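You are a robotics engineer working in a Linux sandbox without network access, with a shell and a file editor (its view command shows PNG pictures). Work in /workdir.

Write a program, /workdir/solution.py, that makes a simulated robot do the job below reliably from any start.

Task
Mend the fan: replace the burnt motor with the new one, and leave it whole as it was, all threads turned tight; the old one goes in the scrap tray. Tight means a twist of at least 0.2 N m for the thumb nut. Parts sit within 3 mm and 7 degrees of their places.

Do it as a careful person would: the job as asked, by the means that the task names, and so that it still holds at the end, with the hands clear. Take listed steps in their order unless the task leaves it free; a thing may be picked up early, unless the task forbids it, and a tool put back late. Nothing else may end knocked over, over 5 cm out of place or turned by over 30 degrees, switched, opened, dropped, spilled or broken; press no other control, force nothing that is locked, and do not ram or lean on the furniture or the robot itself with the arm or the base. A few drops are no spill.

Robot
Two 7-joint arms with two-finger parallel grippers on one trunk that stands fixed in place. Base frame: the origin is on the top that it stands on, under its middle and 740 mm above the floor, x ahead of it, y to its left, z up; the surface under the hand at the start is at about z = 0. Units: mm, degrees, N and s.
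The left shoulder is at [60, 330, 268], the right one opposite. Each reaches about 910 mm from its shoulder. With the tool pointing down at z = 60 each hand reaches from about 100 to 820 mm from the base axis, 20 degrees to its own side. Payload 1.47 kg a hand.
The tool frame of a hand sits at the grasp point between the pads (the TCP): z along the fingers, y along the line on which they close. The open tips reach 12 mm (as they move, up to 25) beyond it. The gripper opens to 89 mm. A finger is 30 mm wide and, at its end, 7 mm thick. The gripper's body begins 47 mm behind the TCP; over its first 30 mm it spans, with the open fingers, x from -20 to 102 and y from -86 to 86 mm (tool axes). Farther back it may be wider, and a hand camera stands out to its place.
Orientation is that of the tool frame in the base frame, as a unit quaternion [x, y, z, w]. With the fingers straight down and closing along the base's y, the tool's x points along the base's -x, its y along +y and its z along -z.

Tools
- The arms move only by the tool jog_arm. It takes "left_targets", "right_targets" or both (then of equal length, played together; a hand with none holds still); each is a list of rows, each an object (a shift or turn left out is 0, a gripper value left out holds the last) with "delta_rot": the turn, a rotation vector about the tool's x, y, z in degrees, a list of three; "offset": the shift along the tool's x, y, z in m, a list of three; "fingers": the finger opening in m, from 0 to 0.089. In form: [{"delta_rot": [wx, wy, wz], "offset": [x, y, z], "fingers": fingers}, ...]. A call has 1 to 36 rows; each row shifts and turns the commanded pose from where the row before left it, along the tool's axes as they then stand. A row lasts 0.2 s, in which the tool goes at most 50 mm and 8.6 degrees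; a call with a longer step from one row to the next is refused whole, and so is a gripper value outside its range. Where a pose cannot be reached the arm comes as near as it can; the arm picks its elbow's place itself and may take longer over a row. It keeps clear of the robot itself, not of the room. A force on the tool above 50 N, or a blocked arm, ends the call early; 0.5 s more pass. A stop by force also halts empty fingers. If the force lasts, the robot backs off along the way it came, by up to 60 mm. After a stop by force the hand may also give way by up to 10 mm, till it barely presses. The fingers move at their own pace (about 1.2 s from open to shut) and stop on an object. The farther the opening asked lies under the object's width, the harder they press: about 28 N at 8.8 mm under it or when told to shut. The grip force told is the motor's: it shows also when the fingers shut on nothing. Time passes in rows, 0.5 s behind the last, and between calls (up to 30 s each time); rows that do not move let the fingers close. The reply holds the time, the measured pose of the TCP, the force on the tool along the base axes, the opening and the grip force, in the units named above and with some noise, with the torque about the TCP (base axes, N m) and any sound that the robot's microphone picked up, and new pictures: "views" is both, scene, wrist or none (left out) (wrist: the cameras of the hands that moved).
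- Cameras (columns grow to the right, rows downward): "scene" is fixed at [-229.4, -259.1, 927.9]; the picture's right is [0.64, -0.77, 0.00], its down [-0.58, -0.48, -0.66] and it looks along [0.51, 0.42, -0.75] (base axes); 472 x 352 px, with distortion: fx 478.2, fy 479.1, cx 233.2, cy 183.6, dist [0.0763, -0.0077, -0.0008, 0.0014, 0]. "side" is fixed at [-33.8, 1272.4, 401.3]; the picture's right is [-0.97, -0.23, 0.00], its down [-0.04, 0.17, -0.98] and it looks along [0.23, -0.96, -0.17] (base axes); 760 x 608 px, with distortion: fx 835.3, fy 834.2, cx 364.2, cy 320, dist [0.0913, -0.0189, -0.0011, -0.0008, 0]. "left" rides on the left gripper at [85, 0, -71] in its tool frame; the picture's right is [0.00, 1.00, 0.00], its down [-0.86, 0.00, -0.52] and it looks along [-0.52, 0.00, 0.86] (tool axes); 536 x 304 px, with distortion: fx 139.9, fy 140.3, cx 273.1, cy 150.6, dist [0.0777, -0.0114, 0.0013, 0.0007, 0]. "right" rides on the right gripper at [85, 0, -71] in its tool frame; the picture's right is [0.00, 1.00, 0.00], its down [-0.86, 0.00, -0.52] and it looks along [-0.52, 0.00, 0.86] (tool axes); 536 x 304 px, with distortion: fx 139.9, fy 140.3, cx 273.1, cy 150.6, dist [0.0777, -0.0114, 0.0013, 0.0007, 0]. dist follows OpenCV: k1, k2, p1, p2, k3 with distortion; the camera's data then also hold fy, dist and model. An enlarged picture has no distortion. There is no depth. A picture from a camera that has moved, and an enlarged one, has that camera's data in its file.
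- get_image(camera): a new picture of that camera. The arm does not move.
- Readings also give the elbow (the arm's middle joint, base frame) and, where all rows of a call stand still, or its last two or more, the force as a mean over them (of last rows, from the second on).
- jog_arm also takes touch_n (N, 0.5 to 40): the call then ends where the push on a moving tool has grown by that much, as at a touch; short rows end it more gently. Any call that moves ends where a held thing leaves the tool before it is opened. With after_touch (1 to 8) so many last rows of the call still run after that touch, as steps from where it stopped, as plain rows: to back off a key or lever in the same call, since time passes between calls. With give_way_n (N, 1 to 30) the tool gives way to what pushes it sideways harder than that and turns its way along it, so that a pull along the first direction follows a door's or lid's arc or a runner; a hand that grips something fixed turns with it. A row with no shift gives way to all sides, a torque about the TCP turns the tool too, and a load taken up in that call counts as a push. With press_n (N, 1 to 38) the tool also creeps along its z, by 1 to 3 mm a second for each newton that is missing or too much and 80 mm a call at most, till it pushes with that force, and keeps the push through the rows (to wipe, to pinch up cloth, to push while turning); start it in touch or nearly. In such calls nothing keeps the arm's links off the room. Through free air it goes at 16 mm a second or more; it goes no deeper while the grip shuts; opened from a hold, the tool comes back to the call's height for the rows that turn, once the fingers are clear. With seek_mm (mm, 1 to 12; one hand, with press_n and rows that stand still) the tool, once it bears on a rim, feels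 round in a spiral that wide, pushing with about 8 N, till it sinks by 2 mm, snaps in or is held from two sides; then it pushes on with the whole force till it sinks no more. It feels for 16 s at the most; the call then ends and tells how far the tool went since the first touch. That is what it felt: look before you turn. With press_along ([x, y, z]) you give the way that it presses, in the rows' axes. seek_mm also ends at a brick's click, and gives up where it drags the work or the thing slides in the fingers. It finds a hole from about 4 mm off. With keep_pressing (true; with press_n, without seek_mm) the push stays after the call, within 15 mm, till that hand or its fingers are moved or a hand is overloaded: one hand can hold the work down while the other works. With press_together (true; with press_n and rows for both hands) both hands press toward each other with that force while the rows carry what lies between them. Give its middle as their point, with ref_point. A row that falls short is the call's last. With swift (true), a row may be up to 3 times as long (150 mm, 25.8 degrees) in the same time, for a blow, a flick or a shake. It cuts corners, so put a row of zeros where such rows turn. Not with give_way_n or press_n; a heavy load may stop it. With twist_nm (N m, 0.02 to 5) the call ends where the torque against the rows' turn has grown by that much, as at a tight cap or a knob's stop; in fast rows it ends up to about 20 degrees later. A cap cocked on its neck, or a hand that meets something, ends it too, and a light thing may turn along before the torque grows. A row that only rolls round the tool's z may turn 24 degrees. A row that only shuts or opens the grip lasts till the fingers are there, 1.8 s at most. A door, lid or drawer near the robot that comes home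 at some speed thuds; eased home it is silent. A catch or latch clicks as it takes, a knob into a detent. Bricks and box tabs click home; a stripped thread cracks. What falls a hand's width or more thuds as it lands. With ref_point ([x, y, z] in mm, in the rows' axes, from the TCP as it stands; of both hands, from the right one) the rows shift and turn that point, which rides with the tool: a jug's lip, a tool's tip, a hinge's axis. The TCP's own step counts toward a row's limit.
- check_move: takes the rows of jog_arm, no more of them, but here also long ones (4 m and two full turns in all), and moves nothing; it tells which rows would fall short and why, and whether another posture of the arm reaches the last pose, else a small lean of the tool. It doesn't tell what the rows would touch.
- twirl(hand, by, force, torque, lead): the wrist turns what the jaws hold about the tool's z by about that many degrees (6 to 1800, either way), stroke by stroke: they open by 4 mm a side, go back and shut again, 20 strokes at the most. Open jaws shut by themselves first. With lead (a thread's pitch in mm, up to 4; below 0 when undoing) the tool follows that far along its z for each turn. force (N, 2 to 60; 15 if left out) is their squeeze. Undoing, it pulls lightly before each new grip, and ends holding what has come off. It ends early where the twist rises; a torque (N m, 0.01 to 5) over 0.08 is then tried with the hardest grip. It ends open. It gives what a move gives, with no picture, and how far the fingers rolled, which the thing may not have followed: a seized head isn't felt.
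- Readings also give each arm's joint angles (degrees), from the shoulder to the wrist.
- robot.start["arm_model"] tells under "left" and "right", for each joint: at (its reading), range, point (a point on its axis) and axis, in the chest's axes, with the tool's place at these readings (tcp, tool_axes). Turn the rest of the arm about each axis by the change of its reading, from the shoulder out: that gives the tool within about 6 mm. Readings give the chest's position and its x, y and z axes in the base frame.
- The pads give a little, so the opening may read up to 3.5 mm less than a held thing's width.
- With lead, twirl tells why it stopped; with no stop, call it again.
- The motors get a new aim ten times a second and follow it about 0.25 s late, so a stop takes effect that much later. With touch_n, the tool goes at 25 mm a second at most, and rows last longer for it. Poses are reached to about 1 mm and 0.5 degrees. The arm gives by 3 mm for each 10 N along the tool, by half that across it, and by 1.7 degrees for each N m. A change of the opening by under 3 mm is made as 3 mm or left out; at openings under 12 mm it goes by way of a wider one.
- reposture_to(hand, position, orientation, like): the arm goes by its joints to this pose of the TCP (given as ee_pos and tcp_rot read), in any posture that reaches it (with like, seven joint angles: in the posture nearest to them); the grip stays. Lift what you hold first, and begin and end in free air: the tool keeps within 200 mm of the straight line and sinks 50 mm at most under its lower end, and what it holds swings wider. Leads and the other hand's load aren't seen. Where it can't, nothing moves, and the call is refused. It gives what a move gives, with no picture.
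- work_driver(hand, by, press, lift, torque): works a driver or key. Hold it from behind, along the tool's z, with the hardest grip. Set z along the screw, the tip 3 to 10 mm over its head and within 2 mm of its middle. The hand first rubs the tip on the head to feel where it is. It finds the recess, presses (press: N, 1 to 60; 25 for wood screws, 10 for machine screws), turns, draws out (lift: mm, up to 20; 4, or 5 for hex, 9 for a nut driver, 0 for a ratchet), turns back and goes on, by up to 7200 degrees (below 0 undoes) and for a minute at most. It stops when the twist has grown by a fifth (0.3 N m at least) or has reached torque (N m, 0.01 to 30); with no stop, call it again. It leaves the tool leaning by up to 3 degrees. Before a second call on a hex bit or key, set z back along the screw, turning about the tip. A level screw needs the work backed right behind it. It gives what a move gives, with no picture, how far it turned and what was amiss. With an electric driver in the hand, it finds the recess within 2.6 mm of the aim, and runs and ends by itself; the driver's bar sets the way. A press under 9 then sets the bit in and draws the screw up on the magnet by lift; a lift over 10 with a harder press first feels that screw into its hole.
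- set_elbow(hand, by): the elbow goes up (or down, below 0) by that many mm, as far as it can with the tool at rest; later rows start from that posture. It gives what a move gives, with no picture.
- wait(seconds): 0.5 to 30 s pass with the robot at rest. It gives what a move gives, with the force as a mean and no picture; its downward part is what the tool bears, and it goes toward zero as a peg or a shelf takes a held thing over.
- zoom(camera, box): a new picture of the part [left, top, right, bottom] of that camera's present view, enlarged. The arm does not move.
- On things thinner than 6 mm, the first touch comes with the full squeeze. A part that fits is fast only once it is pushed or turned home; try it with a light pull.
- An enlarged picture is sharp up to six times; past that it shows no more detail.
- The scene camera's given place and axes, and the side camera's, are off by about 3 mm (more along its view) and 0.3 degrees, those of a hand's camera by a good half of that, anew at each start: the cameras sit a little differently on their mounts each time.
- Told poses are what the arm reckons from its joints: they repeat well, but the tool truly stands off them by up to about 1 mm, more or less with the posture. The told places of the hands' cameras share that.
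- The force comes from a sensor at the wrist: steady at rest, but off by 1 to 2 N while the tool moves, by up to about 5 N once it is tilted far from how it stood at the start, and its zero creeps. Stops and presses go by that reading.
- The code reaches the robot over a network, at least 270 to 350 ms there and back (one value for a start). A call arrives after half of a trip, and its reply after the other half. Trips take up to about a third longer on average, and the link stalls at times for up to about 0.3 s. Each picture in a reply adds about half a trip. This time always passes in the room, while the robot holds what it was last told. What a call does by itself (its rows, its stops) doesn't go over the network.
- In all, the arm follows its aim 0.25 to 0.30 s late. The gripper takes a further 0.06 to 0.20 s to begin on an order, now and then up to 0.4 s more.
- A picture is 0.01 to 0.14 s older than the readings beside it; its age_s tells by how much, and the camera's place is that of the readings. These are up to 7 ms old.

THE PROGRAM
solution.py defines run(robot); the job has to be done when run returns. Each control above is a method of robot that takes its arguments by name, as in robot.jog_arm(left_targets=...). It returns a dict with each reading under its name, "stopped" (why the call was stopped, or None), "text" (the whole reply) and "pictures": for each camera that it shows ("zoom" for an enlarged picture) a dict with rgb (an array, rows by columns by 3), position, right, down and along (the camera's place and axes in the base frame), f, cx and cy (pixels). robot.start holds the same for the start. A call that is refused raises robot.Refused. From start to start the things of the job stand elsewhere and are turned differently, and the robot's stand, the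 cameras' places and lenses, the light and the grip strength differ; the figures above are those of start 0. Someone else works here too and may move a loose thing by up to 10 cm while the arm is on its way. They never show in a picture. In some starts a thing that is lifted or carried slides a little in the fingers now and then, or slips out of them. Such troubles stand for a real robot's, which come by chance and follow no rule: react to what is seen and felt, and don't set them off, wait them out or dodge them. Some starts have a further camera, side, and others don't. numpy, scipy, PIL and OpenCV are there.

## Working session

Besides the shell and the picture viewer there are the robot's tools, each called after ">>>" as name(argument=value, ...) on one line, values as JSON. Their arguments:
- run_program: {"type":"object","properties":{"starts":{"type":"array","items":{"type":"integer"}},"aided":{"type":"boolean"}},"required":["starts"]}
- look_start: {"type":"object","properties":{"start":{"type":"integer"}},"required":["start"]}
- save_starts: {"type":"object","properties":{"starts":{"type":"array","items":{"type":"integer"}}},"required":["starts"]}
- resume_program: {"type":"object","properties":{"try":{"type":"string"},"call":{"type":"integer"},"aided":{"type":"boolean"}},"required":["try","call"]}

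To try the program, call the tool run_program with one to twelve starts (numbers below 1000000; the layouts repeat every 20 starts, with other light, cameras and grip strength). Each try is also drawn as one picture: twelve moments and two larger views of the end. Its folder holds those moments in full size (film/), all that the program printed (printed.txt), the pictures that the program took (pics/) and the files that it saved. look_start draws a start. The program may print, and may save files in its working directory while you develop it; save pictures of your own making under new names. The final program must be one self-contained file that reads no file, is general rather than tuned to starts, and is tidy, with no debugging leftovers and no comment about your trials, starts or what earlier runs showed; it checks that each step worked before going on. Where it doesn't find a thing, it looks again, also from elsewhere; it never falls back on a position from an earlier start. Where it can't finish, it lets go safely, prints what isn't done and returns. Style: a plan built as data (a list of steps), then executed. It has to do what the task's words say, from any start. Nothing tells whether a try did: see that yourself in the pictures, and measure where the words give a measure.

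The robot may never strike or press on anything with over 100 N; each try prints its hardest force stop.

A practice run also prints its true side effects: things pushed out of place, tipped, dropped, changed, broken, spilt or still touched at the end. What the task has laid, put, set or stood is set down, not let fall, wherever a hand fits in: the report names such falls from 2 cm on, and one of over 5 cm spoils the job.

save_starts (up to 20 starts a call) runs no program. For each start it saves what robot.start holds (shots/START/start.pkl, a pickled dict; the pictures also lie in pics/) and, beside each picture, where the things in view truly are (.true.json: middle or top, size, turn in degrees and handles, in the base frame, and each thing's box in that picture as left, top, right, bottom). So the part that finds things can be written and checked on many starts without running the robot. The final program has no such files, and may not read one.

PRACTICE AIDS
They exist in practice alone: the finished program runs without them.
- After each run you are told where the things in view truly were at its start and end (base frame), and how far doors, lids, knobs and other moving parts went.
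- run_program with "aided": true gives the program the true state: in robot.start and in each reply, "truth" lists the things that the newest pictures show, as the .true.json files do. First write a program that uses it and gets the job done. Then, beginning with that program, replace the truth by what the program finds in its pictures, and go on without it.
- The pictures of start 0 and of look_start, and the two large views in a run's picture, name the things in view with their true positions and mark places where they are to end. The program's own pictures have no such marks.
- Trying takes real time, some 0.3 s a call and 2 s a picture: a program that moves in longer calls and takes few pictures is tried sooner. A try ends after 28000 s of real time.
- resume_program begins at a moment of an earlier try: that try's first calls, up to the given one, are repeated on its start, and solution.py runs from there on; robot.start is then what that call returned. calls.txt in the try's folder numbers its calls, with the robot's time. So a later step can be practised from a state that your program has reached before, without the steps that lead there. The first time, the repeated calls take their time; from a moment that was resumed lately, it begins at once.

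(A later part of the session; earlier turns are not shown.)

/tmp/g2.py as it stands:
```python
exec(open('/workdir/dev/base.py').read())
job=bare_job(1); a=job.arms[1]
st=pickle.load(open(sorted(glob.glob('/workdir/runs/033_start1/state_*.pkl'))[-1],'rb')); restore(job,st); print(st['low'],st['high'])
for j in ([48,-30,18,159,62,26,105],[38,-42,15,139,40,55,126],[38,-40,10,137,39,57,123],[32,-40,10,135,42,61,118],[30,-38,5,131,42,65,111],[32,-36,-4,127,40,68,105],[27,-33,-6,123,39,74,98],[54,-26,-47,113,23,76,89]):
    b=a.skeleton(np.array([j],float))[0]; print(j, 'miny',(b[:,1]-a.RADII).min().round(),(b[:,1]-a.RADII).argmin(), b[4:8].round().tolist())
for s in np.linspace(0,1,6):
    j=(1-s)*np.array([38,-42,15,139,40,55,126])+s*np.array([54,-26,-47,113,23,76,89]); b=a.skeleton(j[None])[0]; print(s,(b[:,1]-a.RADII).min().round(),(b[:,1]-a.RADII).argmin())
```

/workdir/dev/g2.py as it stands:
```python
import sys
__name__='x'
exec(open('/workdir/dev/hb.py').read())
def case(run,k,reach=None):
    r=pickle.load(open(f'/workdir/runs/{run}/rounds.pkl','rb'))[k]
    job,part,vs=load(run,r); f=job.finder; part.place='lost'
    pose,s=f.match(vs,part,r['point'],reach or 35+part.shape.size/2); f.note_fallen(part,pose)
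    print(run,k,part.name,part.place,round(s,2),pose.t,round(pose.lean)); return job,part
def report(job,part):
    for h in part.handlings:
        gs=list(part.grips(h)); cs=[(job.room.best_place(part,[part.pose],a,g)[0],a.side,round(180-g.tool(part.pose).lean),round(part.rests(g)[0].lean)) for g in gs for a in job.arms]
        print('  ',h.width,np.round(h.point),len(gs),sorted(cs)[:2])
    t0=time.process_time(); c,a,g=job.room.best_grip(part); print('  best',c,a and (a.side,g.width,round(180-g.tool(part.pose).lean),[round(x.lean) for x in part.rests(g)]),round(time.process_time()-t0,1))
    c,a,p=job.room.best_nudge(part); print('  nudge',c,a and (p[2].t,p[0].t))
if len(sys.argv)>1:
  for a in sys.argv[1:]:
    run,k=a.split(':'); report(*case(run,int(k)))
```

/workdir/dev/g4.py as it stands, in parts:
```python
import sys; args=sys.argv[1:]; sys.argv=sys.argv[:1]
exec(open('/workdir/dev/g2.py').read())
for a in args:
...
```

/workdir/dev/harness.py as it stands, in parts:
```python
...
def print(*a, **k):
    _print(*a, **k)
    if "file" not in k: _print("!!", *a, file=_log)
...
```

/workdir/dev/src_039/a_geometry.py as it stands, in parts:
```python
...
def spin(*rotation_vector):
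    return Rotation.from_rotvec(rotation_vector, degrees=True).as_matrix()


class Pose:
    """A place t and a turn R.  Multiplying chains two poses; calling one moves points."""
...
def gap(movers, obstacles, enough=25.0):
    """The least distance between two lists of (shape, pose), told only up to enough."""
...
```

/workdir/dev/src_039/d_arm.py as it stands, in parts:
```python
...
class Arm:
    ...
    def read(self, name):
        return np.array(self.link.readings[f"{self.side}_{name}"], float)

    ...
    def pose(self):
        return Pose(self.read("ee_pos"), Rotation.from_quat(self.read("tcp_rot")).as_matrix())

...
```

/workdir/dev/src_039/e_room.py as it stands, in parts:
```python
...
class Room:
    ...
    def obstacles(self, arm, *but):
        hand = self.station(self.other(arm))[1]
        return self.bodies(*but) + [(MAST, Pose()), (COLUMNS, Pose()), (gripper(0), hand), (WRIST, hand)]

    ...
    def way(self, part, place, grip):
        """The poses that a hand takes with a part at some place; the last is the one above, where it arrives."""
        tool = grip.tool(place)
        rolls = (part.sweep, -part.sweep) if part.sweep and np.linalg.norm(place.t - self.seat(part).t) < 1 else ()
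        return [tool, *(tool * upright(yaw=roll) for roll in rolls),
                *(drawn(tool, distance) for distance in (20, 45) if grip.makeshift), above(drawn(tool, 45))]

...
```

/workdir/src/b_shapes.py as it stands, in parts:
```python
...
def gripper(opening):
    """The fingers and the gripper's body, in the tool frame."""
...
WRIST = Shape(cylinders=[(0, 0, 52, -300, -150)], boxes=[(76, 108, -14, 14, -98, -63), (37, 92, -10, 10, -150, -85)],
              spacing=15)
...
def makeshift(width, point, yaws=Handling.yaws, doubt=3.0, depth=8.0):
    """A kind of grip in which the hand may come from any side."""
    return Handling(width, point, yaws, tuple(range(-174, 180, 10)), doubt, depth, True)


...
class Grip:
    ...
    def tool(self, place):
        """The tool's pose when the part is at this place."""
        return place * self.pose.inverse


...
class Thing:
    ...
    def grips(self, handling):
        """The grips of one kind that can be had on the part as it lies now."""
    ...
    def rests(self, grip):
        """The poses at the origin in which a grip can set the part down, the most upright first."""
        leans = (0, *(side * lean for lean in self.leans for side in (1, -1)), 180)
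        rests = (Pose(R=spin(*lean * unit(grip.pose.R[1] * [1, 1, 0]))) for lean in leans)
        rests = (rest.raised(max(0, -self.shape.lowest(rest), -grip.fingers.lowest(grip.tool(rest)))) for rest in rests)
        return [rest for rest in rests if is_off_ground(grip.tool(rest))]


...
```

>>> run_program(starts=[3,8,15,16,4,13,9,0], aided=true)

```text
start 3: the program ran to its end; ended at 851 s after 356 calls; force stops 0; side effects: none; picture: runs/039_start3/film.png
truly, at the start (base frame, mm): new motor middle [230.0, 105.0, 41.0], turned -1.0 degrees; motor bridge middle [180.0, -40.0, 46.0], turned -90.0 degrees; fan wheel middle [181.0, -41.0, 86.0], turned -90.0 degrees; thumb nut middle [180.0, 14.0, 60.0], turned -90.0 degrees; thumb nut middle [180.0, -94.0, 60.0], turned -90.0 degrees; fan guard middle [180.0, -40.0, 112.0], turned -90.0 degrees; burnt motor middle [193.0, -40.0, 47.0], turned -90.0 degrees; scrap top [240.0, -400.0, 4.0], turned -90.0 degrees; leaflet middle [481.0, -110.0, 133.0], turned -89.0 degrees; fan frame middle [180.0, -40.0, 53.0], turned -90.0 degrees; scrap tray middle [240.0, -400.0, 18.0], turned -90.0 degrees
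truly, at the end (base frame, mm): new motor middle [230.0, 105.0, 41.0], turned 0.0 degrees; grommet middle [320.0, 28.0, 7.0], turned -45.0 degrees; motor bridge middle [466.0, 259.0, 6.0], turned 135.0 degrees; fan wheel middle [171.0, -223.0, 16.0], turned 90.0 degrees; thumb nut middle [320.0, -140.0, 9.0], turned 81.0 degrees; thumb nut middle [320.0, -35.0, 9.0], turned -109.0 degrees; fan guard middle [342.0, 196.0, 14.0], turned -45.0 degrees; burnt motor middle [252.0, -401.0, 45.0], turned -90.0 degrees; scrap top [240.0, -400.0, 4.0], turned -90.0 degrees; scrap tray middle [240.0, -400.0, 18.0], turned -90.0 degrees; leaflet middle [481.0, -110.0, 133.0], turned -89.0 degrees; fan frame middle [179.0, -39.0, 53.0], turned -90.0 degrees
Beginning a step again: the bridge slipped out of the fingers
The fan is mended.

start 8: the program ran to its end; ended at 1010 s after 403 calls; force stops 0; side effects: none; picture: runs/039_start8/film.png
truly, at the start (base frame, mm): new motor middle [228.0, 210.0, 41.0], turned -152.0 degrees; grommet middle [180.0, 10.0, 45.0], turned -90.0 degrees; motor bridge middle [180.0, 10.0, 46.0], turned -90.0 degrees; fan wheel middle [181.0, 9.0, 86.0], turned -90.0 degrees; thumb nut middle [180.0, 64.0, 60.0], turned -90.0 degrees; thumb nut middle [180.0, -44.0, 60.0], turned -90.0 degrees; fan guard middle [180.0, 10.0, 112.0], turned -90.0 degrees; burnt motor middle [194.0, 10.0, 47.0], turned -90.0 degrees; scrap top [240.0, -350.0, 4.0], turned -90.0 degrees; leaflet middle [462.0, 13.0, 133.0], turned -72.0 degrees; scrap tray middle [240.0, -350.0, 18.0], turned -90.0 degrees; fan frame middle [180.0, 10.0, 53.0], turned -90.0 degrees
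truly, at the end (base frame, mm): new motor middle [228.0, 210.0, 41.0], turned -152.0 degrees; grommet middle [173.0, 142.0, 7.0], turned -2.0 degrees; motor bridge middle [341.0, -214.0, 6.0], turned 135.0 degrees; fan wheel middle [172.0, -174.0, 16.0], turned -160.0 degrees; thumb nut middle [300.0, -111.0, 9.0], turned 80.0 degrees; thumb nut middle [320.0, -26.0, 9.0], turned 67.0 degrees; fan guard middle [364.0, 354.0, 14.0], turned -90.0 degrees; burnt motor middle [252.0, -351.0, 45.0], turned -90.0 degrees; scrap top [240.0, -350.0, 4.0], turned -90.0 degrees; scrap tray middle [240.0, -350.0, 18.0], turned -90.0 degrees; fan frame middle [178.0, 13.0, 53.0], turned -90.0 degrees; leaflet middle [462.0, 13.0, 133.0], turned -72.0 degrees
Beginning a step again: the guard slipped out of the fingers
Beginning a step again: the bridge slipped out of the fingers
Beginning a step again: no hand can get at the bridge
The fan is mended.

start 15: the program ran to its end; ended at 1154 s after 384 calls; force stops 0; side effects: ef frame was pushed out of place; picture: runs/039_start15/film.png
truly, at the start (base frame, mm): new motor middle [245.0, 206.0, 41.0], turned -64.0 degrees; grommet middle [180.0, 60.0, 45.0], turned -90.0 degrees; motor bridge middle [180.0, 60.0, 46.0], turned -90.0 degrees; fan wheel middle [181.0, 59.0, 86.0], turned -90.0 degrees; thumb nut middle [180.0, 114.0, 60.0], turned -90.0 degrees; thumb nut middle [180.0, 6.0, 60.0], turned -90.0 degrees; fan guard middle [180.0, 60.0, 112.0], turned -90.0 degrees; burnt motor middle [194.0, 60.0, 47.0], turned -90.0 degrees; scrap top [240.0, -300.0, 4.0], turned -90.0 degrees; leaflet middle [473.0, -67.0, 133.0], turned -101.0 degrees; fan frame middle [180.0, 60.0, 53.0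], turned -90.0 degrees; scrap tray middle [240.0, -300.0, 18.0], turned -90.0 degrees
truly, at the end (base frame, mm): new motor middle [284.0, 231.0, 23.0], turned 87.0 degrees; grommet middle [166.0, 146.0, 67.0], turned -114.0 degrees; motor bridge middle [166.0, 147.0, 67.0], turned -114.0 degrees; fan wheel middle [150.0, 225.0, 87.0], turned -30.0 degrees; thumb nut middle [185.0, 191.0, 96.0], turned -114.0 degrees; thumb nut middle [144.0, 95.0, 66.0], turned -114.0 degrees; fan guard middle [404.0, -417.0, 14.0], turned -45.0 degrees; burnt motor middle [178.0, 140.0, 68.0], turned -114.0 degrees; scrap top [240.0, -300.0, 4.0], turned -90.0 degrees; fan frame middle [165.0, 145.0, 74.0], turned -114.0 degrees; scrap tray middle [240.0, -300.0, 18.0], turned -90.0 degrees
Beginning a step again: the wheel slipped out of the fingers
Beginning a step again: the wheel slipped out of the fingers
Beginning a step again: the wheel slipped out of the fingers
Beginning a step again: the wheel slipped out of the fingers
Beginning a step again: the wheel is not to be found
Beginning a step again: the right arm has no clear way
Giving up: the right arm has no clear way
While drawing back: the right arm has no clear way to its rest
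Not done: take off wheel; note layout burnt motor, bridge, first nut, second nut; unscrew first nut; unscrew second nut; take off bridge; take off grommet; scrap burnt motor

start 16: the program ran to its end; ended at 1087 s after 435 calls; force stops 0; side effects: none; picture: runs/039_start16/film.png
truly, at the start (base frame, mm): new motor middle [295.0, 269.0, 41.0], turned -140.0 degrees; grommet middle [180.0, 110.0, 45.0], turned -90.0 degrees; motor bridge middle [180.0, 110.0, 46.0], turned -90.0 degrees; fan wheel middle [181.0, 109.0, 86.0], turned -90.0 degrees; thumb nut middle [180.0, 164.0, 60.0], turned -90.0 degrees; thumb nut middle [180.0, 56.0, 60.0], turned -90.0 degrees; fan guard middle [180.0, 110.0, 112.0], turned -90.0 degrees; burnt motor middle [194.0, 110.0, 47.0], turned -90.0 degrees; scrap top [240.0, -250.0, 4.0], turned -90.0 degrees; leaflet middle [518.0, 142.0, 133.0], turned -87.0 degrees; fan frame middle [180.0, 110.0, 53.0], turned -90.0 degrees
truly, at the end (base frame, mm): new motor middle [295.0, 269.0, 41.0], turned -140.0 degrees; grommet middle [363.0, 136.0, 7.0], turned -89.0 degrees; motor bridge middle [363.0, -74.0, 6.0], turned -90.0 degrees; fan wheel middle [217.0, -76.0, 16.0], turned -89.0 degrees; thumb nut middle [320.0, 30.0, 9.0], turned 24.0 degrees; thumb nut middle [320.0, 94.0, 9.0], turned 158.0 degrees; fan guard middle [340.0, 430.0, 14.0], turned -133.0 degrees; burnt motor middle [253.0, -252.0, 45.0], turned -90.0 degrees; scrap top [240.0, -250.0, 4.0], turned -90.0 degrees; scrap tray middle [240.0, -250.0, 18.0], turned -90.0 degrees; fan frame middle [191.0, 112.0, 53.0], turned -94.0 degrees
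Beginning a step again: the guard slipped out of the fingers
Beginning a step again: the burnt motor slipped out of the fingers
The fan is mended.

start 4: the program ran to its end; ended at 675 s after 203 calls; force stops 0; side effects: none; picture: runs/039_start4/film.png
truly, at the start (base frame, mm): new motor middle [351.0, 236.0, 41.0], turned 178.0 degrees; grommet middle [180.0, 110.0, 45.0], turned -90.0 degrees; motor bridge middle [180.0, 110.0, 46.0], turned -90.0 degrees; fan wheel middle [181.0, 109.0, 86.0], turned -90.0 degrees; thumb nut middle [180.0, 164.0, 60.0], turned -90.0 degrees; thumb nut middle [180.0, 56.0, 60.0], turned -90.0 degrees; fan guard middle [180.0, 110.0, 112.0], turned -90.0 degrees; burnt motor middle [194.0, 110.0, 47.0], turned -90.0 degrees; scrap top [240.0, -250.0, 4.0], turned -90.0 degrees; leaflet middle [511.0, 83.0, 133.0], turned -89.0 degrees; fan frame middle [180.0, 110.0, 53.0], turned -90.0 degrees
truly, at the end (base frame, mm): new motor middle [351.0, 236.0, 41.0], turned 178.0 degrees; grommet middle [180.0, 111.0, 45.0], turned -90.0 degrees; motor bridge middle [180.0, 112.0, 46.0], turned -90.0 degrees; fan wheel middle [192.0, 408.0, 16.0], turned 53.0 degrees; thumb nut middle [180.0, 166.0, 60.0], turned -90.0 degrees; thumb nut middle [180.0, 58.0, 60.0], turned -90.0 degrees; fan guard middle [346.0, 23.0, 14.0], turned -90.0 degrees; burnt motor middle [193.0, 111.0, 47.0], turned -90.0 degrees; scrap top [240.0, -250.0, 4.0], turned -90.0 degrees
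Beginning a step again: the guard slipped out of the fingers
Beginning a step again: the wheel slipped out of the fingers
Beginning a step again: no hand can get at the wheel
Beginning a step again: no hand can get at the wheel
Beginning a step again: no hand can get at the wheel
Beginning a step again: no hand can get at the wheel
Beginning a step again: no hand can get at the wheel
Beginning a step again: no hand can get at the wheel
Beginning a step again: no hand can get at the wheel
Giving up: no hand can get at the wheel
Not done: take off wheel; note layout burnt motor, bridge, first nut, second nut; unscrew first nut; unscrew second nut; take off bridge; take off grommet; scrap burnt motor

start 13: the program ran to its end; ended at 908 s after 360 calls; force stops 0; side effects: none; picture: runs/039_start13/film.png
truly, at the start (base frame, mm): new motor middle [212.0, 359.0, 41.0], turned 145.0 degrees; grommet middle [180.0, 60.0, 45.0], turned -90.0 degrees; motor bridge middle [180.0, 60.0, 46.0], turned -90.0 degrees; fan wheel middle [181.0, 59.0, 86.0], turned -90.0 degrees; thumb nut middle [180.0, 114.0, 60.0], turned -90.0 degrees; thumb nut middle [180.0, 6.0, 60.0], turned -90.0 degrees; fan guard middle [180.0, 60.0, 112.0], turned -90.0 degrees; burnt motor middle [194.0, 60.0, 47.0], turned -90.0 degrees; scrap top [240.0, -300.0, 4.0], turned -90.0 degrees; leaflet middle [471.0, 82.0, 133.0], turned -98.0 degrees; fan frame middle [180.0, 60.0, 53.0], turned -90.0 degrees; scrap tray middle [240.0, -300.0, 18.0], turned -90.0 degrees
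truly, at the end (base frame, mm): new motor middle [212.0, 359.0, 41.0], turned 145.0 degrees; grommet middle [217.0, -53.0, 7.0], turned -83.0 degrees; motor bridge middle [172.0, 209.0, 6.0], turned 0.0 degrees; fan wheel middle [257.0, -129.0, 16.0], turned -162.0 degrees; thumb nut middle [319.0, 147.0, 9.0], turned 124.0 degrees; fan guard middle [419.0, -247.0, 14.0], turned -93.0 degrees; burnt motor middle [253.0, -299.0, 45.0], turned -90.0 degrees; scrap top [240.0, -300.0, 4.0], turned -90.0 degrees; scrap tray middle [240.0, -300.0, 18.0], turned -90.0 degrees; fan frame middle [181.0, 59.0, 53.0], turned -90.0 degrees
Beginning a step again: the guard slipped out of the fingers
Beginning a step again: the grommet slipped out of the fingers
The fan is mended.

start 9: the program ran to its end; ended at 1082 s after 430 calls; force stops 0; side effects: none; picture: runs/039_start9/film.png
truly, at the start (base frame, mm): new motor middle [323.0, 91.0, 41.0], turned -40.0 degrees; grommet middle [180.0, 60.0, 45.0], turned -90.0 degrees; motor bridge middle [180.0, 60.0, 46.0], turned -90.0 degrees; fan wheel middle [181.0, 59.0, 86.0], turned -90.0 degrees; thumb nut middle [180.0, 114.0, 60.0], turned -90.0 degrees; thumb nut middle [180.0, 6.0, 60.0], turned -90.0 degrees; fan guard middle [180.0, 60.0, 112.0], turned -90.0 degrees; burnt motor middle [194.0, 60.0, 47.0], turned -90.0 degrees; scrap top [240.0, -300.0, 4.0], turned -90.0 degrees; leaflet middle [518.0, 110.0, 133.0], turned -89.0 degrees; scrap tray middle [240.0, -300.0, 18.0], turned -90.0 degrees; fan frame middle [180.0, 60.0, 53.0], turned -90.0 degrees
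truly, at the end (base frame, mm): new motor middle [323.0, 91.0, 41.0], turned -40.0 degrees; grommet middle [235.0, 195.0, 7.0], turned 0.0 degrees; motor bridge middle [361.0, -120.0, 6.0], turned -90.0 degrees; fan wheel middle [214.0, -120.0, 16.0], turned -161.0 degrees; thumb nut middle [158.0, 219.0, 9.0], turned 96.0 degrees; thumb nut middle [321.0, -14.0, 9.0], turned 162.0 degrees; fan guard middle [345.0, 405.0, 14.0], turned -44.0 degrees; burnt motor middle [241.0, -290.0, 45.0], turned 0.0 degrees; scrap top [240.0, -300.0, 4.0], turned -90.0 degrees; scrap tray middle [240.0, -300.0, 18.0], turned -90.0 degrees; fan frame middle [180.0, 64.0, 53.0], turned -90.0 degrees
Beginning a step again: the guard slipped out of the fingers
Beginning a step again: the burnt motor slipped out of the fingers
Beginning a step again: the second nut has been knocked aside
The fan is mended.

start 0: the program ran to its end; ended at 1905 s after 656 calls; force stops 0; side effects: none; picture: runs/039_start0/film.png
truly, at the start (base frame, mm): new motor middle [321.0, 282.0, 41.0], turned -164.0 degrees; motor bridge middle [180.0, 110.0, 46.0], turned -90.0 degrees; fan wheel middle [181.0, 109.0, 86.0], turned -90.0 degrees; thumb nut middle [180.0, 164.0, 60.0], turned -90.0 degrees; thumb nut middle [180.0, 56.0, 60.0], turned -90.0 degrees; fan guard middle [180.0, 110.0, 112.0], turned -90.0 degrees; burnt motor middle [194.0, 110.0, 47.0], turned -90.0 degrees; leaflet middle [503.0, 170.0, 133.0], turned -97.0 degrees; fan frame middle [180.0, 110.0, 53.0], turned -90.0 degrees
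truly, at the end (base frame, mm): new motor middle [320.0, 283.0, 41.0], turned -162.0 degrees; grommet middle [320.0, 52.0, 7.0], turned -45.0 degrees; motor bridge middle [435.0, -137.0, 6.0], turned -73.0 degrees; fan wheel middle [195.0, -74.0, 16.0], turned -44.0 degrees; thumb nut middle [298.0, -52.0, 9.0], turned -135.0 degrees; thumb nut middle [319.0, 114.0, 9.0], turned 70.0 degrees; fan guard middle [320.0, 472.0, 14.0], turned -90.0 degrees; burnt motor middle [387.0, 217.0, 23.0], turned -112.0 degrees; scrap top [240.0, -250.0, 4.0], turned -90.0 degrees
Beginning a step again: the second nut slipped out of the fingers
Beginning a step again: the bridge slipped out of the fingers
Beginning a step again: the fingers missed the bridge
Beginning a step again: the fingers missed the bridge
Beginning a step again: the burnt motor slipped out of the fingers
Beginning a step again: no hand can get at the burnt motor
Beginning a step again: no hand can get at the burnt motor
Beginning a step again: no hand can get at the burnt motor
Beginning a step again: no hand can get at the burnt motor
Beginning a step again: no hand can get at the burnt motor
Beginning a step again: no hand can get at the burnt motor
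Beginning a step again: no hand can get at the burnt motor
Giving up: no hand can get at the burnt motor
Not done: scrap burnt motor
```

```bash
cd /workdir; for s in 15 4 0; do echo "--- $s"; grep "^!!\|    grip \|found \|TEST" runs/039_start$s/log.txt | sed -n '/TEST DROP (.\(wheel\|burnt\)/,$p' | cut -c1-150 | head -$((s==15?20:9)); done
```

```text
--- 15
    TEST DROP ('wheel', 'take_off') 200 -60 -55
!! Beginning a step again: the wheel slipped out of the fingers
    found wheel astray [123.9 122.6  30.6] y78.2 l36.8 mid [132.7 127.3  41.5] cpu 35 TRUE [([134.0, 127.0, 43.0], 38)]
    grip wheel cost 55.4 right makeshift True short 0.0 tool [145.9 136.5  71.4] y98.7 l153.1
!! Beginning a step again: the wheel slipped out of the fingers
    found wheel astray [125.5 177.6  45.5] y74.9 l56.8 mid [136.4 184.9  52.3] cpu 32 TRUE [([138.0, 185.0, 54.0], 58)]
    grip wheel cost 46.9 right makeshift True short 0.0 tool [152.9 193.1  79.6] y170.6 l157.7
!! Beginning a step again: the wheel slipped out of the fingers
    found wheel astray [136.9 204.4  30.2] y-84.9 l37.6 mid [145.1 204.7  42.5] cpu 20 TRUE [([148.0, 206.0, 43.0], 39)]
    grip wheel cost 45.1 right makeshift True short 0.0 tool [158.2 208.6  72.5] y-147.3 l168.1
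!! Beginning a step again: the wheel slipped out of the fingers
!! Beginning a step again: the wheel is not to be found
  [321] REFUSED reposture_to it found no way there; nothing moved [('position', [28.39, -372.99, 541.45]), ('like', [156.89, -113.09, -14.11, 138.63, 
  [321] REFUSED reposture_to it found no way there; nothing moved [('position', [45.33, -353.31, 551.22]), ('like', [162.3, -112.19, -22.05, 138.54, 2
!! Beginning a step again: the right arm has no clear way
!! Giving up: the right arm has no clear way
!! While drawing back: the right arm has no clear way to its rest
!! Not done: take off wheel; note layout burnt motor, bridge, first nut, second nut; unscrew first nut; unscrew second nut; take off bridge; take off 
--- 4
    TEST DROP ('wheel', 'take_off') 200 70 70
!! Beginning a step again: the wheel slipped out of the fingers
    found wheel astray [232.9 330.7  29.4] y-127.3 l180.0 mid [234.  331.7  14.7] cpu 20 TRUE [([234.0, 332.0, 16.0], 180)]
    grip wheel cost inf None
!! Beginning a step again: no hand can get at the wheel
    found wheel astray [244.8 366.5  29.4] y90.0 l180.0 mid [244.7 368.   14.7] cpu 20 TRUE [([246.0, 366.0, 16.0], 180)]
    grip wheel cost inf None
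!! Beginning a step again: no hand can get at the wheel
    found wheel astray [234.1 418.7  29.4] y170.5 l180.0 mid [235.5 419.3  14.7] cpu 21 TRUE [([236.0, 418.0, 16.0], 180)]
--- 0
    TEST DROP ('burnt motor', 'scrap') 120 65 65
!! Beginning a step again: the burnt motor slipped out of the fingers
    found burnt motor astray [387.  259.6  23.3] y-159.9 l90.3 mid [388.3 216.8  23.1] cpu 21 TRUE [([387.0, 217.0, 23.0], 90)]
    grip burnt motor cost inf None
!! Beginning a step again: no hand can get at the burnt motor
    found burnt motor astray [387.  259.8  23. ] y-159.4 l90.4 mid [388.5 217.   22.6] cpu 22 TRUE [([387.0, 217.0, 23.0], 90)]
    grip burnt motor cost inf None
!! Beginning a step again: no hand can get at the burnt motor
    found burnt motor astray [385.6 260.1  22.7] y-159.9 l91.9 mid [386.7 217.3  21.3] cpu 22 TRUE [([387.0, 217.0, 23.0], 90)]
```

View /workdir/runs/039_start15/film.png

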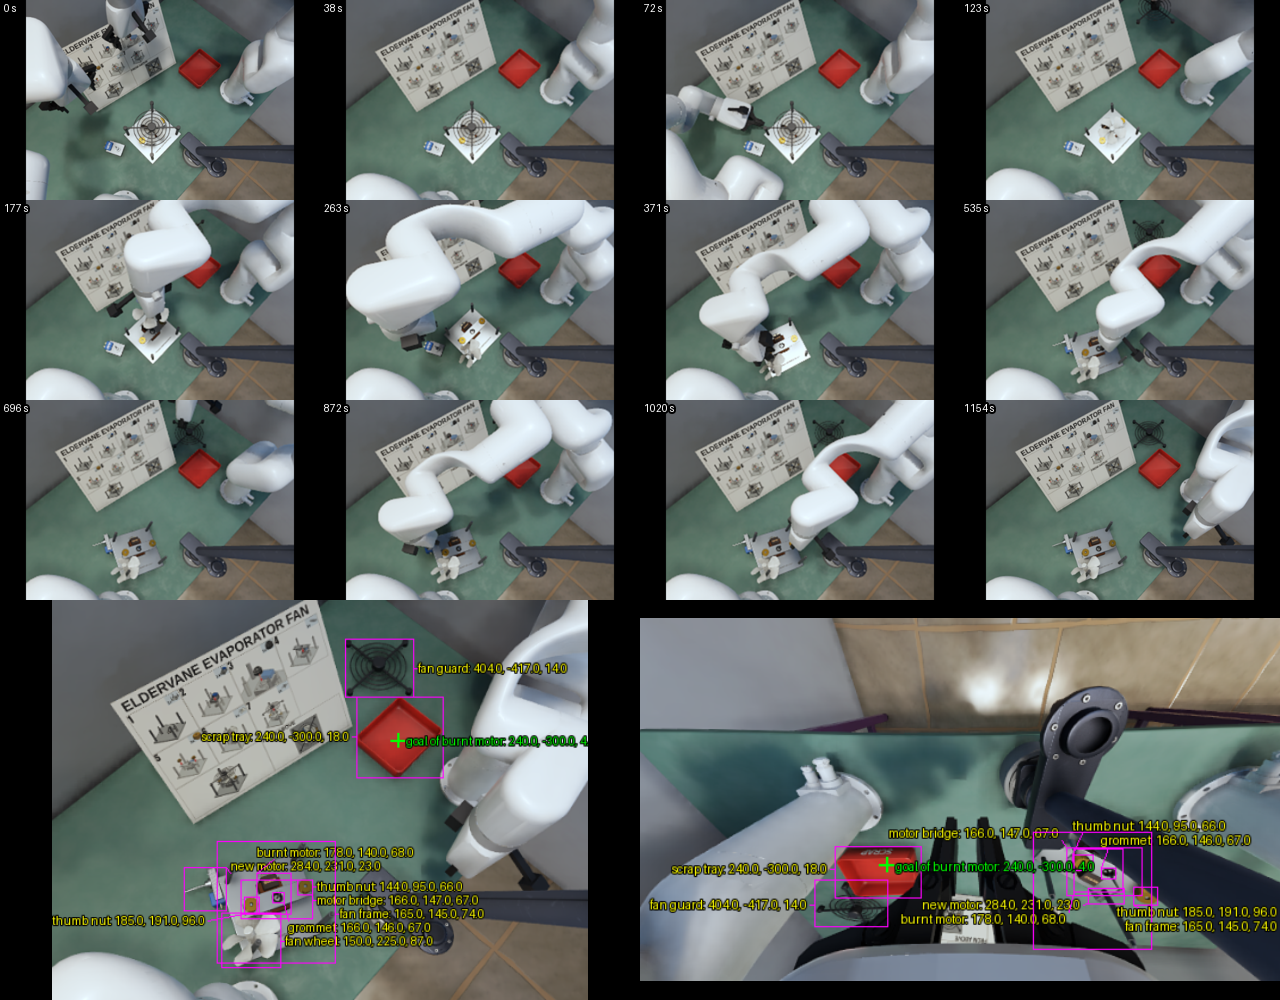

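```bash
cd /workdir; awk '/grip wheel cost (55|46|45)/{f=12} f>0{print; f--}' runs/039_start15/log.txt | grep -v "check_move\|fit " | sed 's/ j=\[[^]]*\]//' | cut -c1-150 | head -36; python - <<'EOF'
import sys; sys.argv=sys.argv[:1]
exec(open('/workdir/dev/g2.py').read())
for run,k in (('039_start4',3),('039_start0',-1)):
    job,part=case(run,k); report(job,part)
EOF
```

```text
    grip wheel cost 55.4 right makeshift True short 0.0 tool [145.9 136.5  71.4] y98.7 l153.1
  [110] t=263 r repo  p=[203.4 210.3 380. ] y-30 l0.0 F=[-0.2  0.  -0.3] T=0.00 w=0.0 g=23.2  
  [111] t=266 r repo  p=[305.6 107.7 436.5] y53 l11.7 F=[0.2 0.2 0. ] T=0.00 w=0.0 g=22.9  
  [112] t=269 r repo {'LIKE': [72, 29, 1, 51, 14, 123, -93]} p=[147.2 152.4 379.2] y168 l26.9 F=[ 0.7 -0.3  0. ] T=-0.05 w=0.0 g=22.6  
  [113] t=271 r repo {'LIKE': [73, 25, 0, 87, 13, 92, -100]} p=[147.7 152.9 205. ] y168 l26.7 F=[0.6 0.  0. ] T=-0.04 w=0.0 g=22.6  
  [114] t=273 r jog_2 [0.03] p=[147.4 153.2 205.2] y168 l26.8 F=[ 0.6  0.  -0.1] T=-0.04 w=30.0 g=0.1  
  [116] t=274 r jog_3  p=[147.5 152.6 113.2] y168 l26.8 F=[ 0.5 -0.2  0.3] T=-0.04 w=30.0 g=0.0  
  [117] t=278 r jog_12 {'touch_n': 6} p=[145.9 136.4  71.2] y168 l26.9 F=[ 0.6  0.  -0.7] T=-0.04 w=30.0 g=0.1  
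  [118] t=279 r jog_1  p=[146.  136.5  71.4] y168 l26.9 F=[ 0.6  0.  -0.6] T=-0.03 w=30.0 g=0.0  
  [119] t=281 r jog_2 [0.0] p=[146.  136.5  71.4] y168 l26.9 F=[ 0.8  0.1 -0.6] T=-0.03 w=18.0 g=28.2  
  [120] t=284 r jog_12 {'touch_n': 12} p=[147.  152.8 113.6] y168 l26.6 F=[ 1.  -1.1 -9.6] T=-0.04 w=18.0 g=27.5  
  [121] t=286 r jog_5  p=[147.2 153.2 204.9] y168 l27.0 F=[ 0.4 -0.2 -0.4] T=-0.04 w=0.0 g=22.9 stopped in row 5 (right hand): the held thing left the
    grip wheel cost 46.9 right makeshift True short 0.0 tool [152.9 193.1  79.6] y170.6 l157.7
  [135] t=348 r repo {'LIKE': [72, 22, -1, 92, 19, 80, 24]} p=[157.3 187.4 205.4] y43 l22.2 F=[0.2 0.2 0.3] T=0.01 w=0.0 g=23.1  
  [136] t=350 r jog_2 [0.03] p=[157.7 187.  205.1] y43 l22.3 F=[ 0.1  0.  -0.1] T=-0.01 w=30.0 g=0.0  
  [138] t=352 r jog_3  p=[157.3 187.7 123.4] y43 l22.3 F=[0.3 0.  0.1] T=-0.01 w=30.0 g=0.1  
  [139] t=356 r jog_12 {'touch_n': 6} p=[152.8 192.9  80. ] y43 l22.2 F=[0.4 0.  0.1] T=-0.03 w=30.0 g=0.3  
  [140] t=357 r jog_1  p=[153.  192.8  80. ] y43 l22.2 F=[ 0.3 -0.1  0.1] T=-0.02 w=30.0 g=0.0  
  [141] t=359 r jog_2 [0.0] p=[153.2 192.9  79.9] y43 l22.2 F=[ 1.1 -0.2  0.1] T=0.01 w=17.6 g=27.6  
  [142] t=363 r jog_12 {'touch_n': 12} p=[156.9 187.  124.3] y43 l22.3 F=[-1.2  1.5 -7.6] T=-0.13 w=18.4 g=27.5  
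  [143] t=364 r jog_5  p=[157.5 187.  189.1] y43 l22.2 F=[ 0.1  0.  -0.1] T=0.00 w=0.0 g=22.5 stopped in row 5 (right hand): the held thing left the t
  [144] t=367 r jog_4  p=[158.3 187.8 190.3] y43 l22.2 F=[ 0.2 -0.1 -0.1] T=-0.02 w=0.0 g=22.9  
!! Beginning a step again: the wheel slipped out of the fingers
  [145] t=369 r jog_2 [0.014] p=[158.2 187.7 190.1] y43 l22.2 F=[ 0.3 -0.2  0. ] T=-0.02 w=14.0 g=0.1  
    grip wheel cost 45.1 right makeshift True short 0.0 tool [158.2 208.6  72.5] y-147.3 l168.1
  [157] t=413 r repo  p=[157.7 210.8 205.6] y6 l11.8 F=[0.5 0.  0.4] T=-0.01 w=14.0 g=0.0  
  [158] t=415 r jog_2 [0.03] p=[158.  210.9 205.3] y6 l11.8 F=[ 0.1 -0.1  0. ] T=-0.02 w=30.0 g=0.1  
  [160] t=417 r jog_3  p=[158.4 211.2 118. ] y6 l11.8 F=[ 0.3 -0.2  0.4] T=-0.02 w=30.0 g=0.1  
  [161] t=420 r jog_12 {'touch_n': 6} p=[157.8 208.8  72.1] y6 l11.8 F=[-0.2 -0.1 -0.2] T=-0.01 w=30.0 g=0.1  
  [162] t=421 r jog_1  p=[157.9 208.9  72.6] y6 l11.8 F=[-0.1  0.  -0.1] T=0.00 w=30.0 g=0.0  
  [163] t=423 r jog_2 [0.0] p=[158.2 208.7  72.4] y6 l11.8 F=[ 0.6 -0.7 -0.1] T=0.02 w=17.6 g=28.1  
  [164] t=427 r jog_12 {'touch_n': 12} p=[157.8 210.5 117.9] y6 l11.6 F=[  0.1  -1.2 -10.4] T=-0.07 w=18.0 g=27.9  
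  [165] t=428 r jog_5  p=[158.1 211.1 187.8] y5 l11.7 F=[ 0.  -0.2 -0.3] T=-0.02 w=0.0 g=22.5 stopped in row 5 (right hand): the held thing left the t
  [166] t=430 r jog_4  p=[158.1 211.1 187.7] y5 l11.9 F=[ 0.2  0.1 -0.3] T=-0.01 w=0.0 g=22.8  
!! Beginning a step again: the wheel slipped out of the fingers
  [167] t=432 r jog_2 [0.014] p=[158.1 211.1 187.7] y5 l11.9 F=[ 0.1  0.  -0.2] T=-0.01 w=14.0 g=0.0  
039_start4 3 wheel astray 0.34 [284.43 204.74 136.2 ] 53
   18 [ 0.  0. 20.] 0 []
   18 [ 0  0 24] 14 [(np.float64(1.3477690999200882), 'left', 7, 30), (np.float64(1.6650697182188834), 'left', 8, 0)]
   18 [ 0  0 29] 42 [(np.float64(0.9622160757663756), 'left', 22, 30), (np.float64(0.9622729327124392), 'left', 13, 30)]
   40 [49. -8.  8.] 18 [(np.float64(0.9624812125708531), 'left', 45, 55), (np.float64(0.9626838570755452), 'left', 36, 30)]
   40 [23. 44.  8.] 0 []
   40 [-35.  35.   8.] 0 []
   40 [-44. -22.   8.] 0 []
   40 [  8. -49.   8.] 12 [(np.float64(0.9647850485686332), 'left', 45, 0), (np.float64(0.9650117331374637), 'left', 44, 30)]
  best 43.7357191496294 ('left', 18, 8, [0, 30, 55, 70]) 0.3
  nudge 2.245617672360636 (array([323.51, 166.27, 178.11]), array([269.89, 211.26, 178.11]))
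039_start0 -1 burnt motor astray 0.76 [385.61 260.07  22.57] 92
   46 [14  0 15] 0 []
   71 [14.  0. 16.] 0 []
   46 [10  0 17] 0 []
   46 [28  0 17] 0 []
   46 [-8  0 17] 0 []
   71 [14.  0. 17.] 22 [(inf, 'left', 2, 100), (inf, 'left', 4, 25)]
   31.5 [45  0 18] 0 []
   4 [ 0  0 57] 60 [(inf, 'left', 2, 100), (inf, 'left', 4, 25)]
  best inf None 0.6
  nudge 19.905882973838107 (array([357.73, 230.64,  65.35]), array([304.1 , 185.64,  65.35]))
```

```bash
cd /workdir; awk '/grip burnt motor cost inf/{f=7;n++} f>0&&n<4{print; f--}' runs/039_start0/log.txt | grep -v "check_move\|fit " | sed 's/ j=\[[^]]*\]//' | cut -c1-140 | head -24; cat > /tmp/q.py <<'EOF'
import sys; sys.argv=sys.argv[:1]
exec(open('/workdir/dev/g2.py').read())
job,part=case('039_start0',-1); room=job.room
print({k:(t.pose.t.round(),round(t.pose.yaw)) for k,t in job.things.items() if t.place=='table'})
names=[t.name for t in job.things.values() if t.pose and t.place not in('hand','lost') and t is not part]+['mast','col','g','w']
for h in part.handlings[5:6]:
  for g in part.grips(h):
    poses=room.way(part,part.pose,g); obs=room.obstacles(job.arms[0],part)
    G=np.array([[gap([(gripper(round(g.opening)),p),(WRIST,p)],[o]) for o in obs] for p in poses])
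    if g.short==0: print(round(180-poses[0].lean),[(names[r.argmin()][:7],round(r.min())) for r in G])
w=job.things['wheel']; w.place='astray'; w.pose=Pose([300,-100,29.4],spin(0,180,0))
for pt,wd in (((49,-8,8),40),((55,-9,8),36),((52,-8,8),40),((58,-10,8),36)):
  for yaw in (-20,-10,0,10):
    h=makeshift(wd,pt,(yaw,yaw+180),20); gs=list(w.grips(h)); print(pt,wd,yaw,[(round(180-g.tool(w.pose).lean),round(w.rests(g)[0].lean)) for g in gs if g.short==0])
EOF
OMP_NUM_THREADS=1 python /tmp/q.py | cut -c1-220
```

```text
    grip burnt motor cost inf None
  [512] t=1370 r repo  p=[359.  231.6 205.3] y40 l0.2 F=[ 0.3  0.1 -0.4] T=0.00 w=14.0 g=0.1  
  [513] t=1372 r jog_2 [0.0] p=[359.  231.3 205.1] y40 l0.2 F=[ 0.   0.  -0.5] T=0.00 w=0.0 g=23.1  
  [514] t=1374 r jog_4  p=[358.9 230.4 140.7] y40 l0.3 F=[ 0.  -0.2 -0.4] T=0.00 w=0.0 g=22.3  
  [515] t=1377 r jog_13 {'touch_n': 4} p=[359.  230.8  78. ] y40 l0.2 F=[0. 0. 0.] T=0.00 w=0.0 g=22.5  
  [516] t=1380 r jog_8 {'touch_n': 4} p=[359.  231.3  70.3] y40 l0.2 F=[ 0.   0.  -0.4] T=0.00 w=0.0 g=22.1 stopped in row 8 (right hand): T
  [517] t=1388 r jog_36 {'touch_n': 9} p=[305.3 185.2  70.7] y40 l0.3 F=[ 0.  -0.2 -0.4] T=0.00 w=0.0 g=22.4  
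    grip burnt motor cost inf None
  [529] t=1433 r repo {'LIKE': [100, -20, -49, 119, -29, 76, 42]} p=[402.4 -74.9 299.1] y19 l12.6 F=[-0.3 -0.1 -0.3] T=0.02 w=0.0 g=22.6  
  [530] t=1435 r repo {'LIKE': [100, 0, -107, 90, 0, 90, 50]} p=[ 527.4 -387.   391.8] y-57 l0.1 F=[ 0.   0.  -0.6] T=0.00 w=0.0 g=22.3  
  [531] t=1437 l repo {'LIKE': [55, -15, -64, 119, -2, 76, 56]} p=[460.5 389.4 251.7] y62 l13.8 F=[-0.9  1.1  0. ] T=0.06 w=43.2 g=0.1  
  [532] t=1440 l repo  p=[359.  231.1 204.9] y40 l0.3 F=[-0.1  0.3  0. ] T=0.01 w=43.2 g=0.0  
  [533] t=1442 l jog_2 [0.0] p=[358.9 230.7 205. ] y40 l0.2 F=[-0.3  0.2 -0.2] T=0.02 w=0.0 g=23.0  
  [534] t=1443 l jog_4  p=[358.9 230.7 139.5] y40 l0.0 F=[-0.4  0.3  0.2] T=0.02 w=0.0 g=22.7  
    grip burnt motor cost inf None
  [549] t=1504 l repo {'LIKE': [50, -11, -68, 116, 0, 75, 25]} p=[463.6 455.7 252.7] y42 l12.8 F=[-0.6  0.6  0.5] T=0.04 w=0.0 g=22.8  
  [550] t=1507 l repo {'LIKE': [100, 0, -137, 90, 0, 90, 50]} p=[436.6 612.8 392.1] y87 l0.4 F=[ 0.   0.1 -0.1] T=0.01 w=0.0 g=22.5  
  [551] t=1508 r repo  p=[ 527.1 -386.7  391.4] y-57 l0.1 F=[ 0.2 -0.1 -0.7] T=0.01 w=0.0 g=22.5  
  [552] t=1511 r repo {'LIKE': [76, 11, -43, 82, -22, 111, -53]} p=[ 449.7 -162.9  400.8] y80 l35.1 F=[-0.7  0.1  0.8] T=0.12 w=0.0 g=22.3  
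  [553] t=1514 r repo  p=[349.5 219.6 371.3] y-140 l0.8 F=[-0.1 -0.1 -0.2] T=0.00 w=0.0 g=22.7  
  [554] t=1516 r repo  p=[357.4 230.7 205.5] y-140 l0.1 F=[-0.2 -0.5 -0.8] T=0.01 w=0.0 g=22.6  
039_start0 -1 burnt motor astray 0.76 [385.61 260.07  22.57] 92
{'frame': (array([182., 112.,   0.]), 0), 'tray': (array([ 240., -249.,    0.]), 0), 'leaflet': (array([506., 178.,   0.]), -6), 'new motor': (array([317., 296.,   0.]), -73), 'grommet': (array([320.,  52.,   0.]), 45), 
32 [('leaflet', 0), ('leaflet', 0), ('leaflet', 7), ('frame', 25)]
22 [('leaflet', 0), ('leaflet', 0), ('leaflet', 6), ('frame', 25)]
12 [('leaflet', 0), ('leaflet', 0), ('leaflet', 3), ('frame', 25)]
2 [('leaflet', 0), ('leaflet', 0), ('leaflet', 0), ('frame', 25)]
8 [('leaflet', 0), ('leaflet', 0), ('leaflet', 0), ('frame', 25)]
18 [('leaflet', 0), ('leaflet', 0), ('leaflet', 0), ('frame', 25)]
28 [('leaflet', 0), ('leaflet', 0), ('leaflet', 0), ('frame', 25)]
38 [('leaflet', 0), ('leaflet', 0), ('leaflet', 0), ('frame', 25)]
36 [('leaflet', 0), ('leaflet', 0), ('leaflet', 0), ('frame', 25)]
26 [('leaflet', 0), ('leaflet', 0), ('leaflet', 0), ('frame', 25)]
16 [('leaflet', 0), ('leaflet', 0), ('leaflet', 0), ('frame', 25)]
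6 [('leaflet', 0), ('leaflet', 0), ('leaflet', 0), ('frame', 25)]
4 [('leaflet', 0), ('leaflet', 0), ('leaflet', 0), ('frame', 25)]
14 [('leaflet', 0), ('leaflet', 0), ('leaflet', 4), ('frame', 25)]
24 [('leaflet', 0), ('leaflet', 0), ('leaflet', 7), ('frame', 25)]
34 [('leaflet', 0), ('leaflet', 0), ('leaflet', 8), ('frame', 25)]
44 [('leaflet', 0), ('leaflet', 0), ('leaflet', 5), ('frame', 25)]
(49, -8, 8) 40 -20 [(6, 180), (16, 180), (26, 180), (36, 180), (46, 70), (24, 180), (14, 180), (4, 180), (6, 180), (16, 180), (26, 180), (34, 70), (24, 180), (14, 180), (4, 180)]
(49, -8, 8) 40 -10 [(6, 180), (16, 180), (26, 180), (36, 70), (46, 70), (4, 180), (34, 70), (24, 180), (14, 180), (4, 180)]
(49, -8, 8) 40 0 []
(49, -8, 8) 40 10 []
(55, -9, 8) 36 -20 []
(55, -9, 8) 36 -10 [(6, 180), (16, 180), (26, 180), (36, 70), (46, 70), (24, 180), (14, 180), (4, 180), (6, 180), (16, 180), (26, 180), (34, 70), (24, 180), (14, 180), (4, 180)]
(55, -9, 8) 36 0 [(6, 180), (16, 180), (26, 180), (36, 70), (46, 70), (4, 180), (6, 180), (34, 70), (24, 180), (14, 180), (4, 180)]
(55, -9, 8) 36 10 [(36, 70), (46, 70), (34, 70)]
(52, -8, 8) 40 -20 [(6, 180), (16, 180), (26, 180), (36, 70), (46, 70), (34, 180), (24, 180), (14, 180), (4, 180), (6, 180), (16, 180), (26, 180), (36, 180), (34, 70), (24, 180), (14, 180), (4, 180)]
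(52, -8, 8) 40 -10 [(6, 180), (16, 180), (26, 180), (36, 70), (46, 70), (14, 180), (4, 180), (6, 180), (16, 180), (34, 70), (24, 180), (14, 180), (4, 180)]
(52, -8, 8) 40 0 [(26, 180), (36, 70), (46, 70), (34, 70), (24, 180)]
(52, -8, 8) 40 10 []
(58, -10, 8) 36 -20 [(16, 180), (26, 180), (36, 70), (34, 70), (24, 180), (14, 180)]
(58, -10, 8) 36 -10 [(6, 180), (16, 180), (26, 180), (36, 70), (46, 70), (34, 180), (24, 180), (14, 180), (4, 180), (6, 180), (16, 180), (26, 180), (36, 180), (34, 70), (24, 180), (14, 180), (4, 180)]
(58, -10, 8) 36 0 [(6, 180), (16, 180), (26, 180), (36, 70), (46, 70), (24, 180), (14, 180), (4, 180), (6, 180), (16, 180), (34, 70), (24, 180), (14, 180), (4, 180)]
(58, -10, 8) 36 10 [(6, 180), (16, 180), (26, 180), (36, 70), (46, 70), (34, 70), (24, 180), (14, 180), (4, 180)]
```

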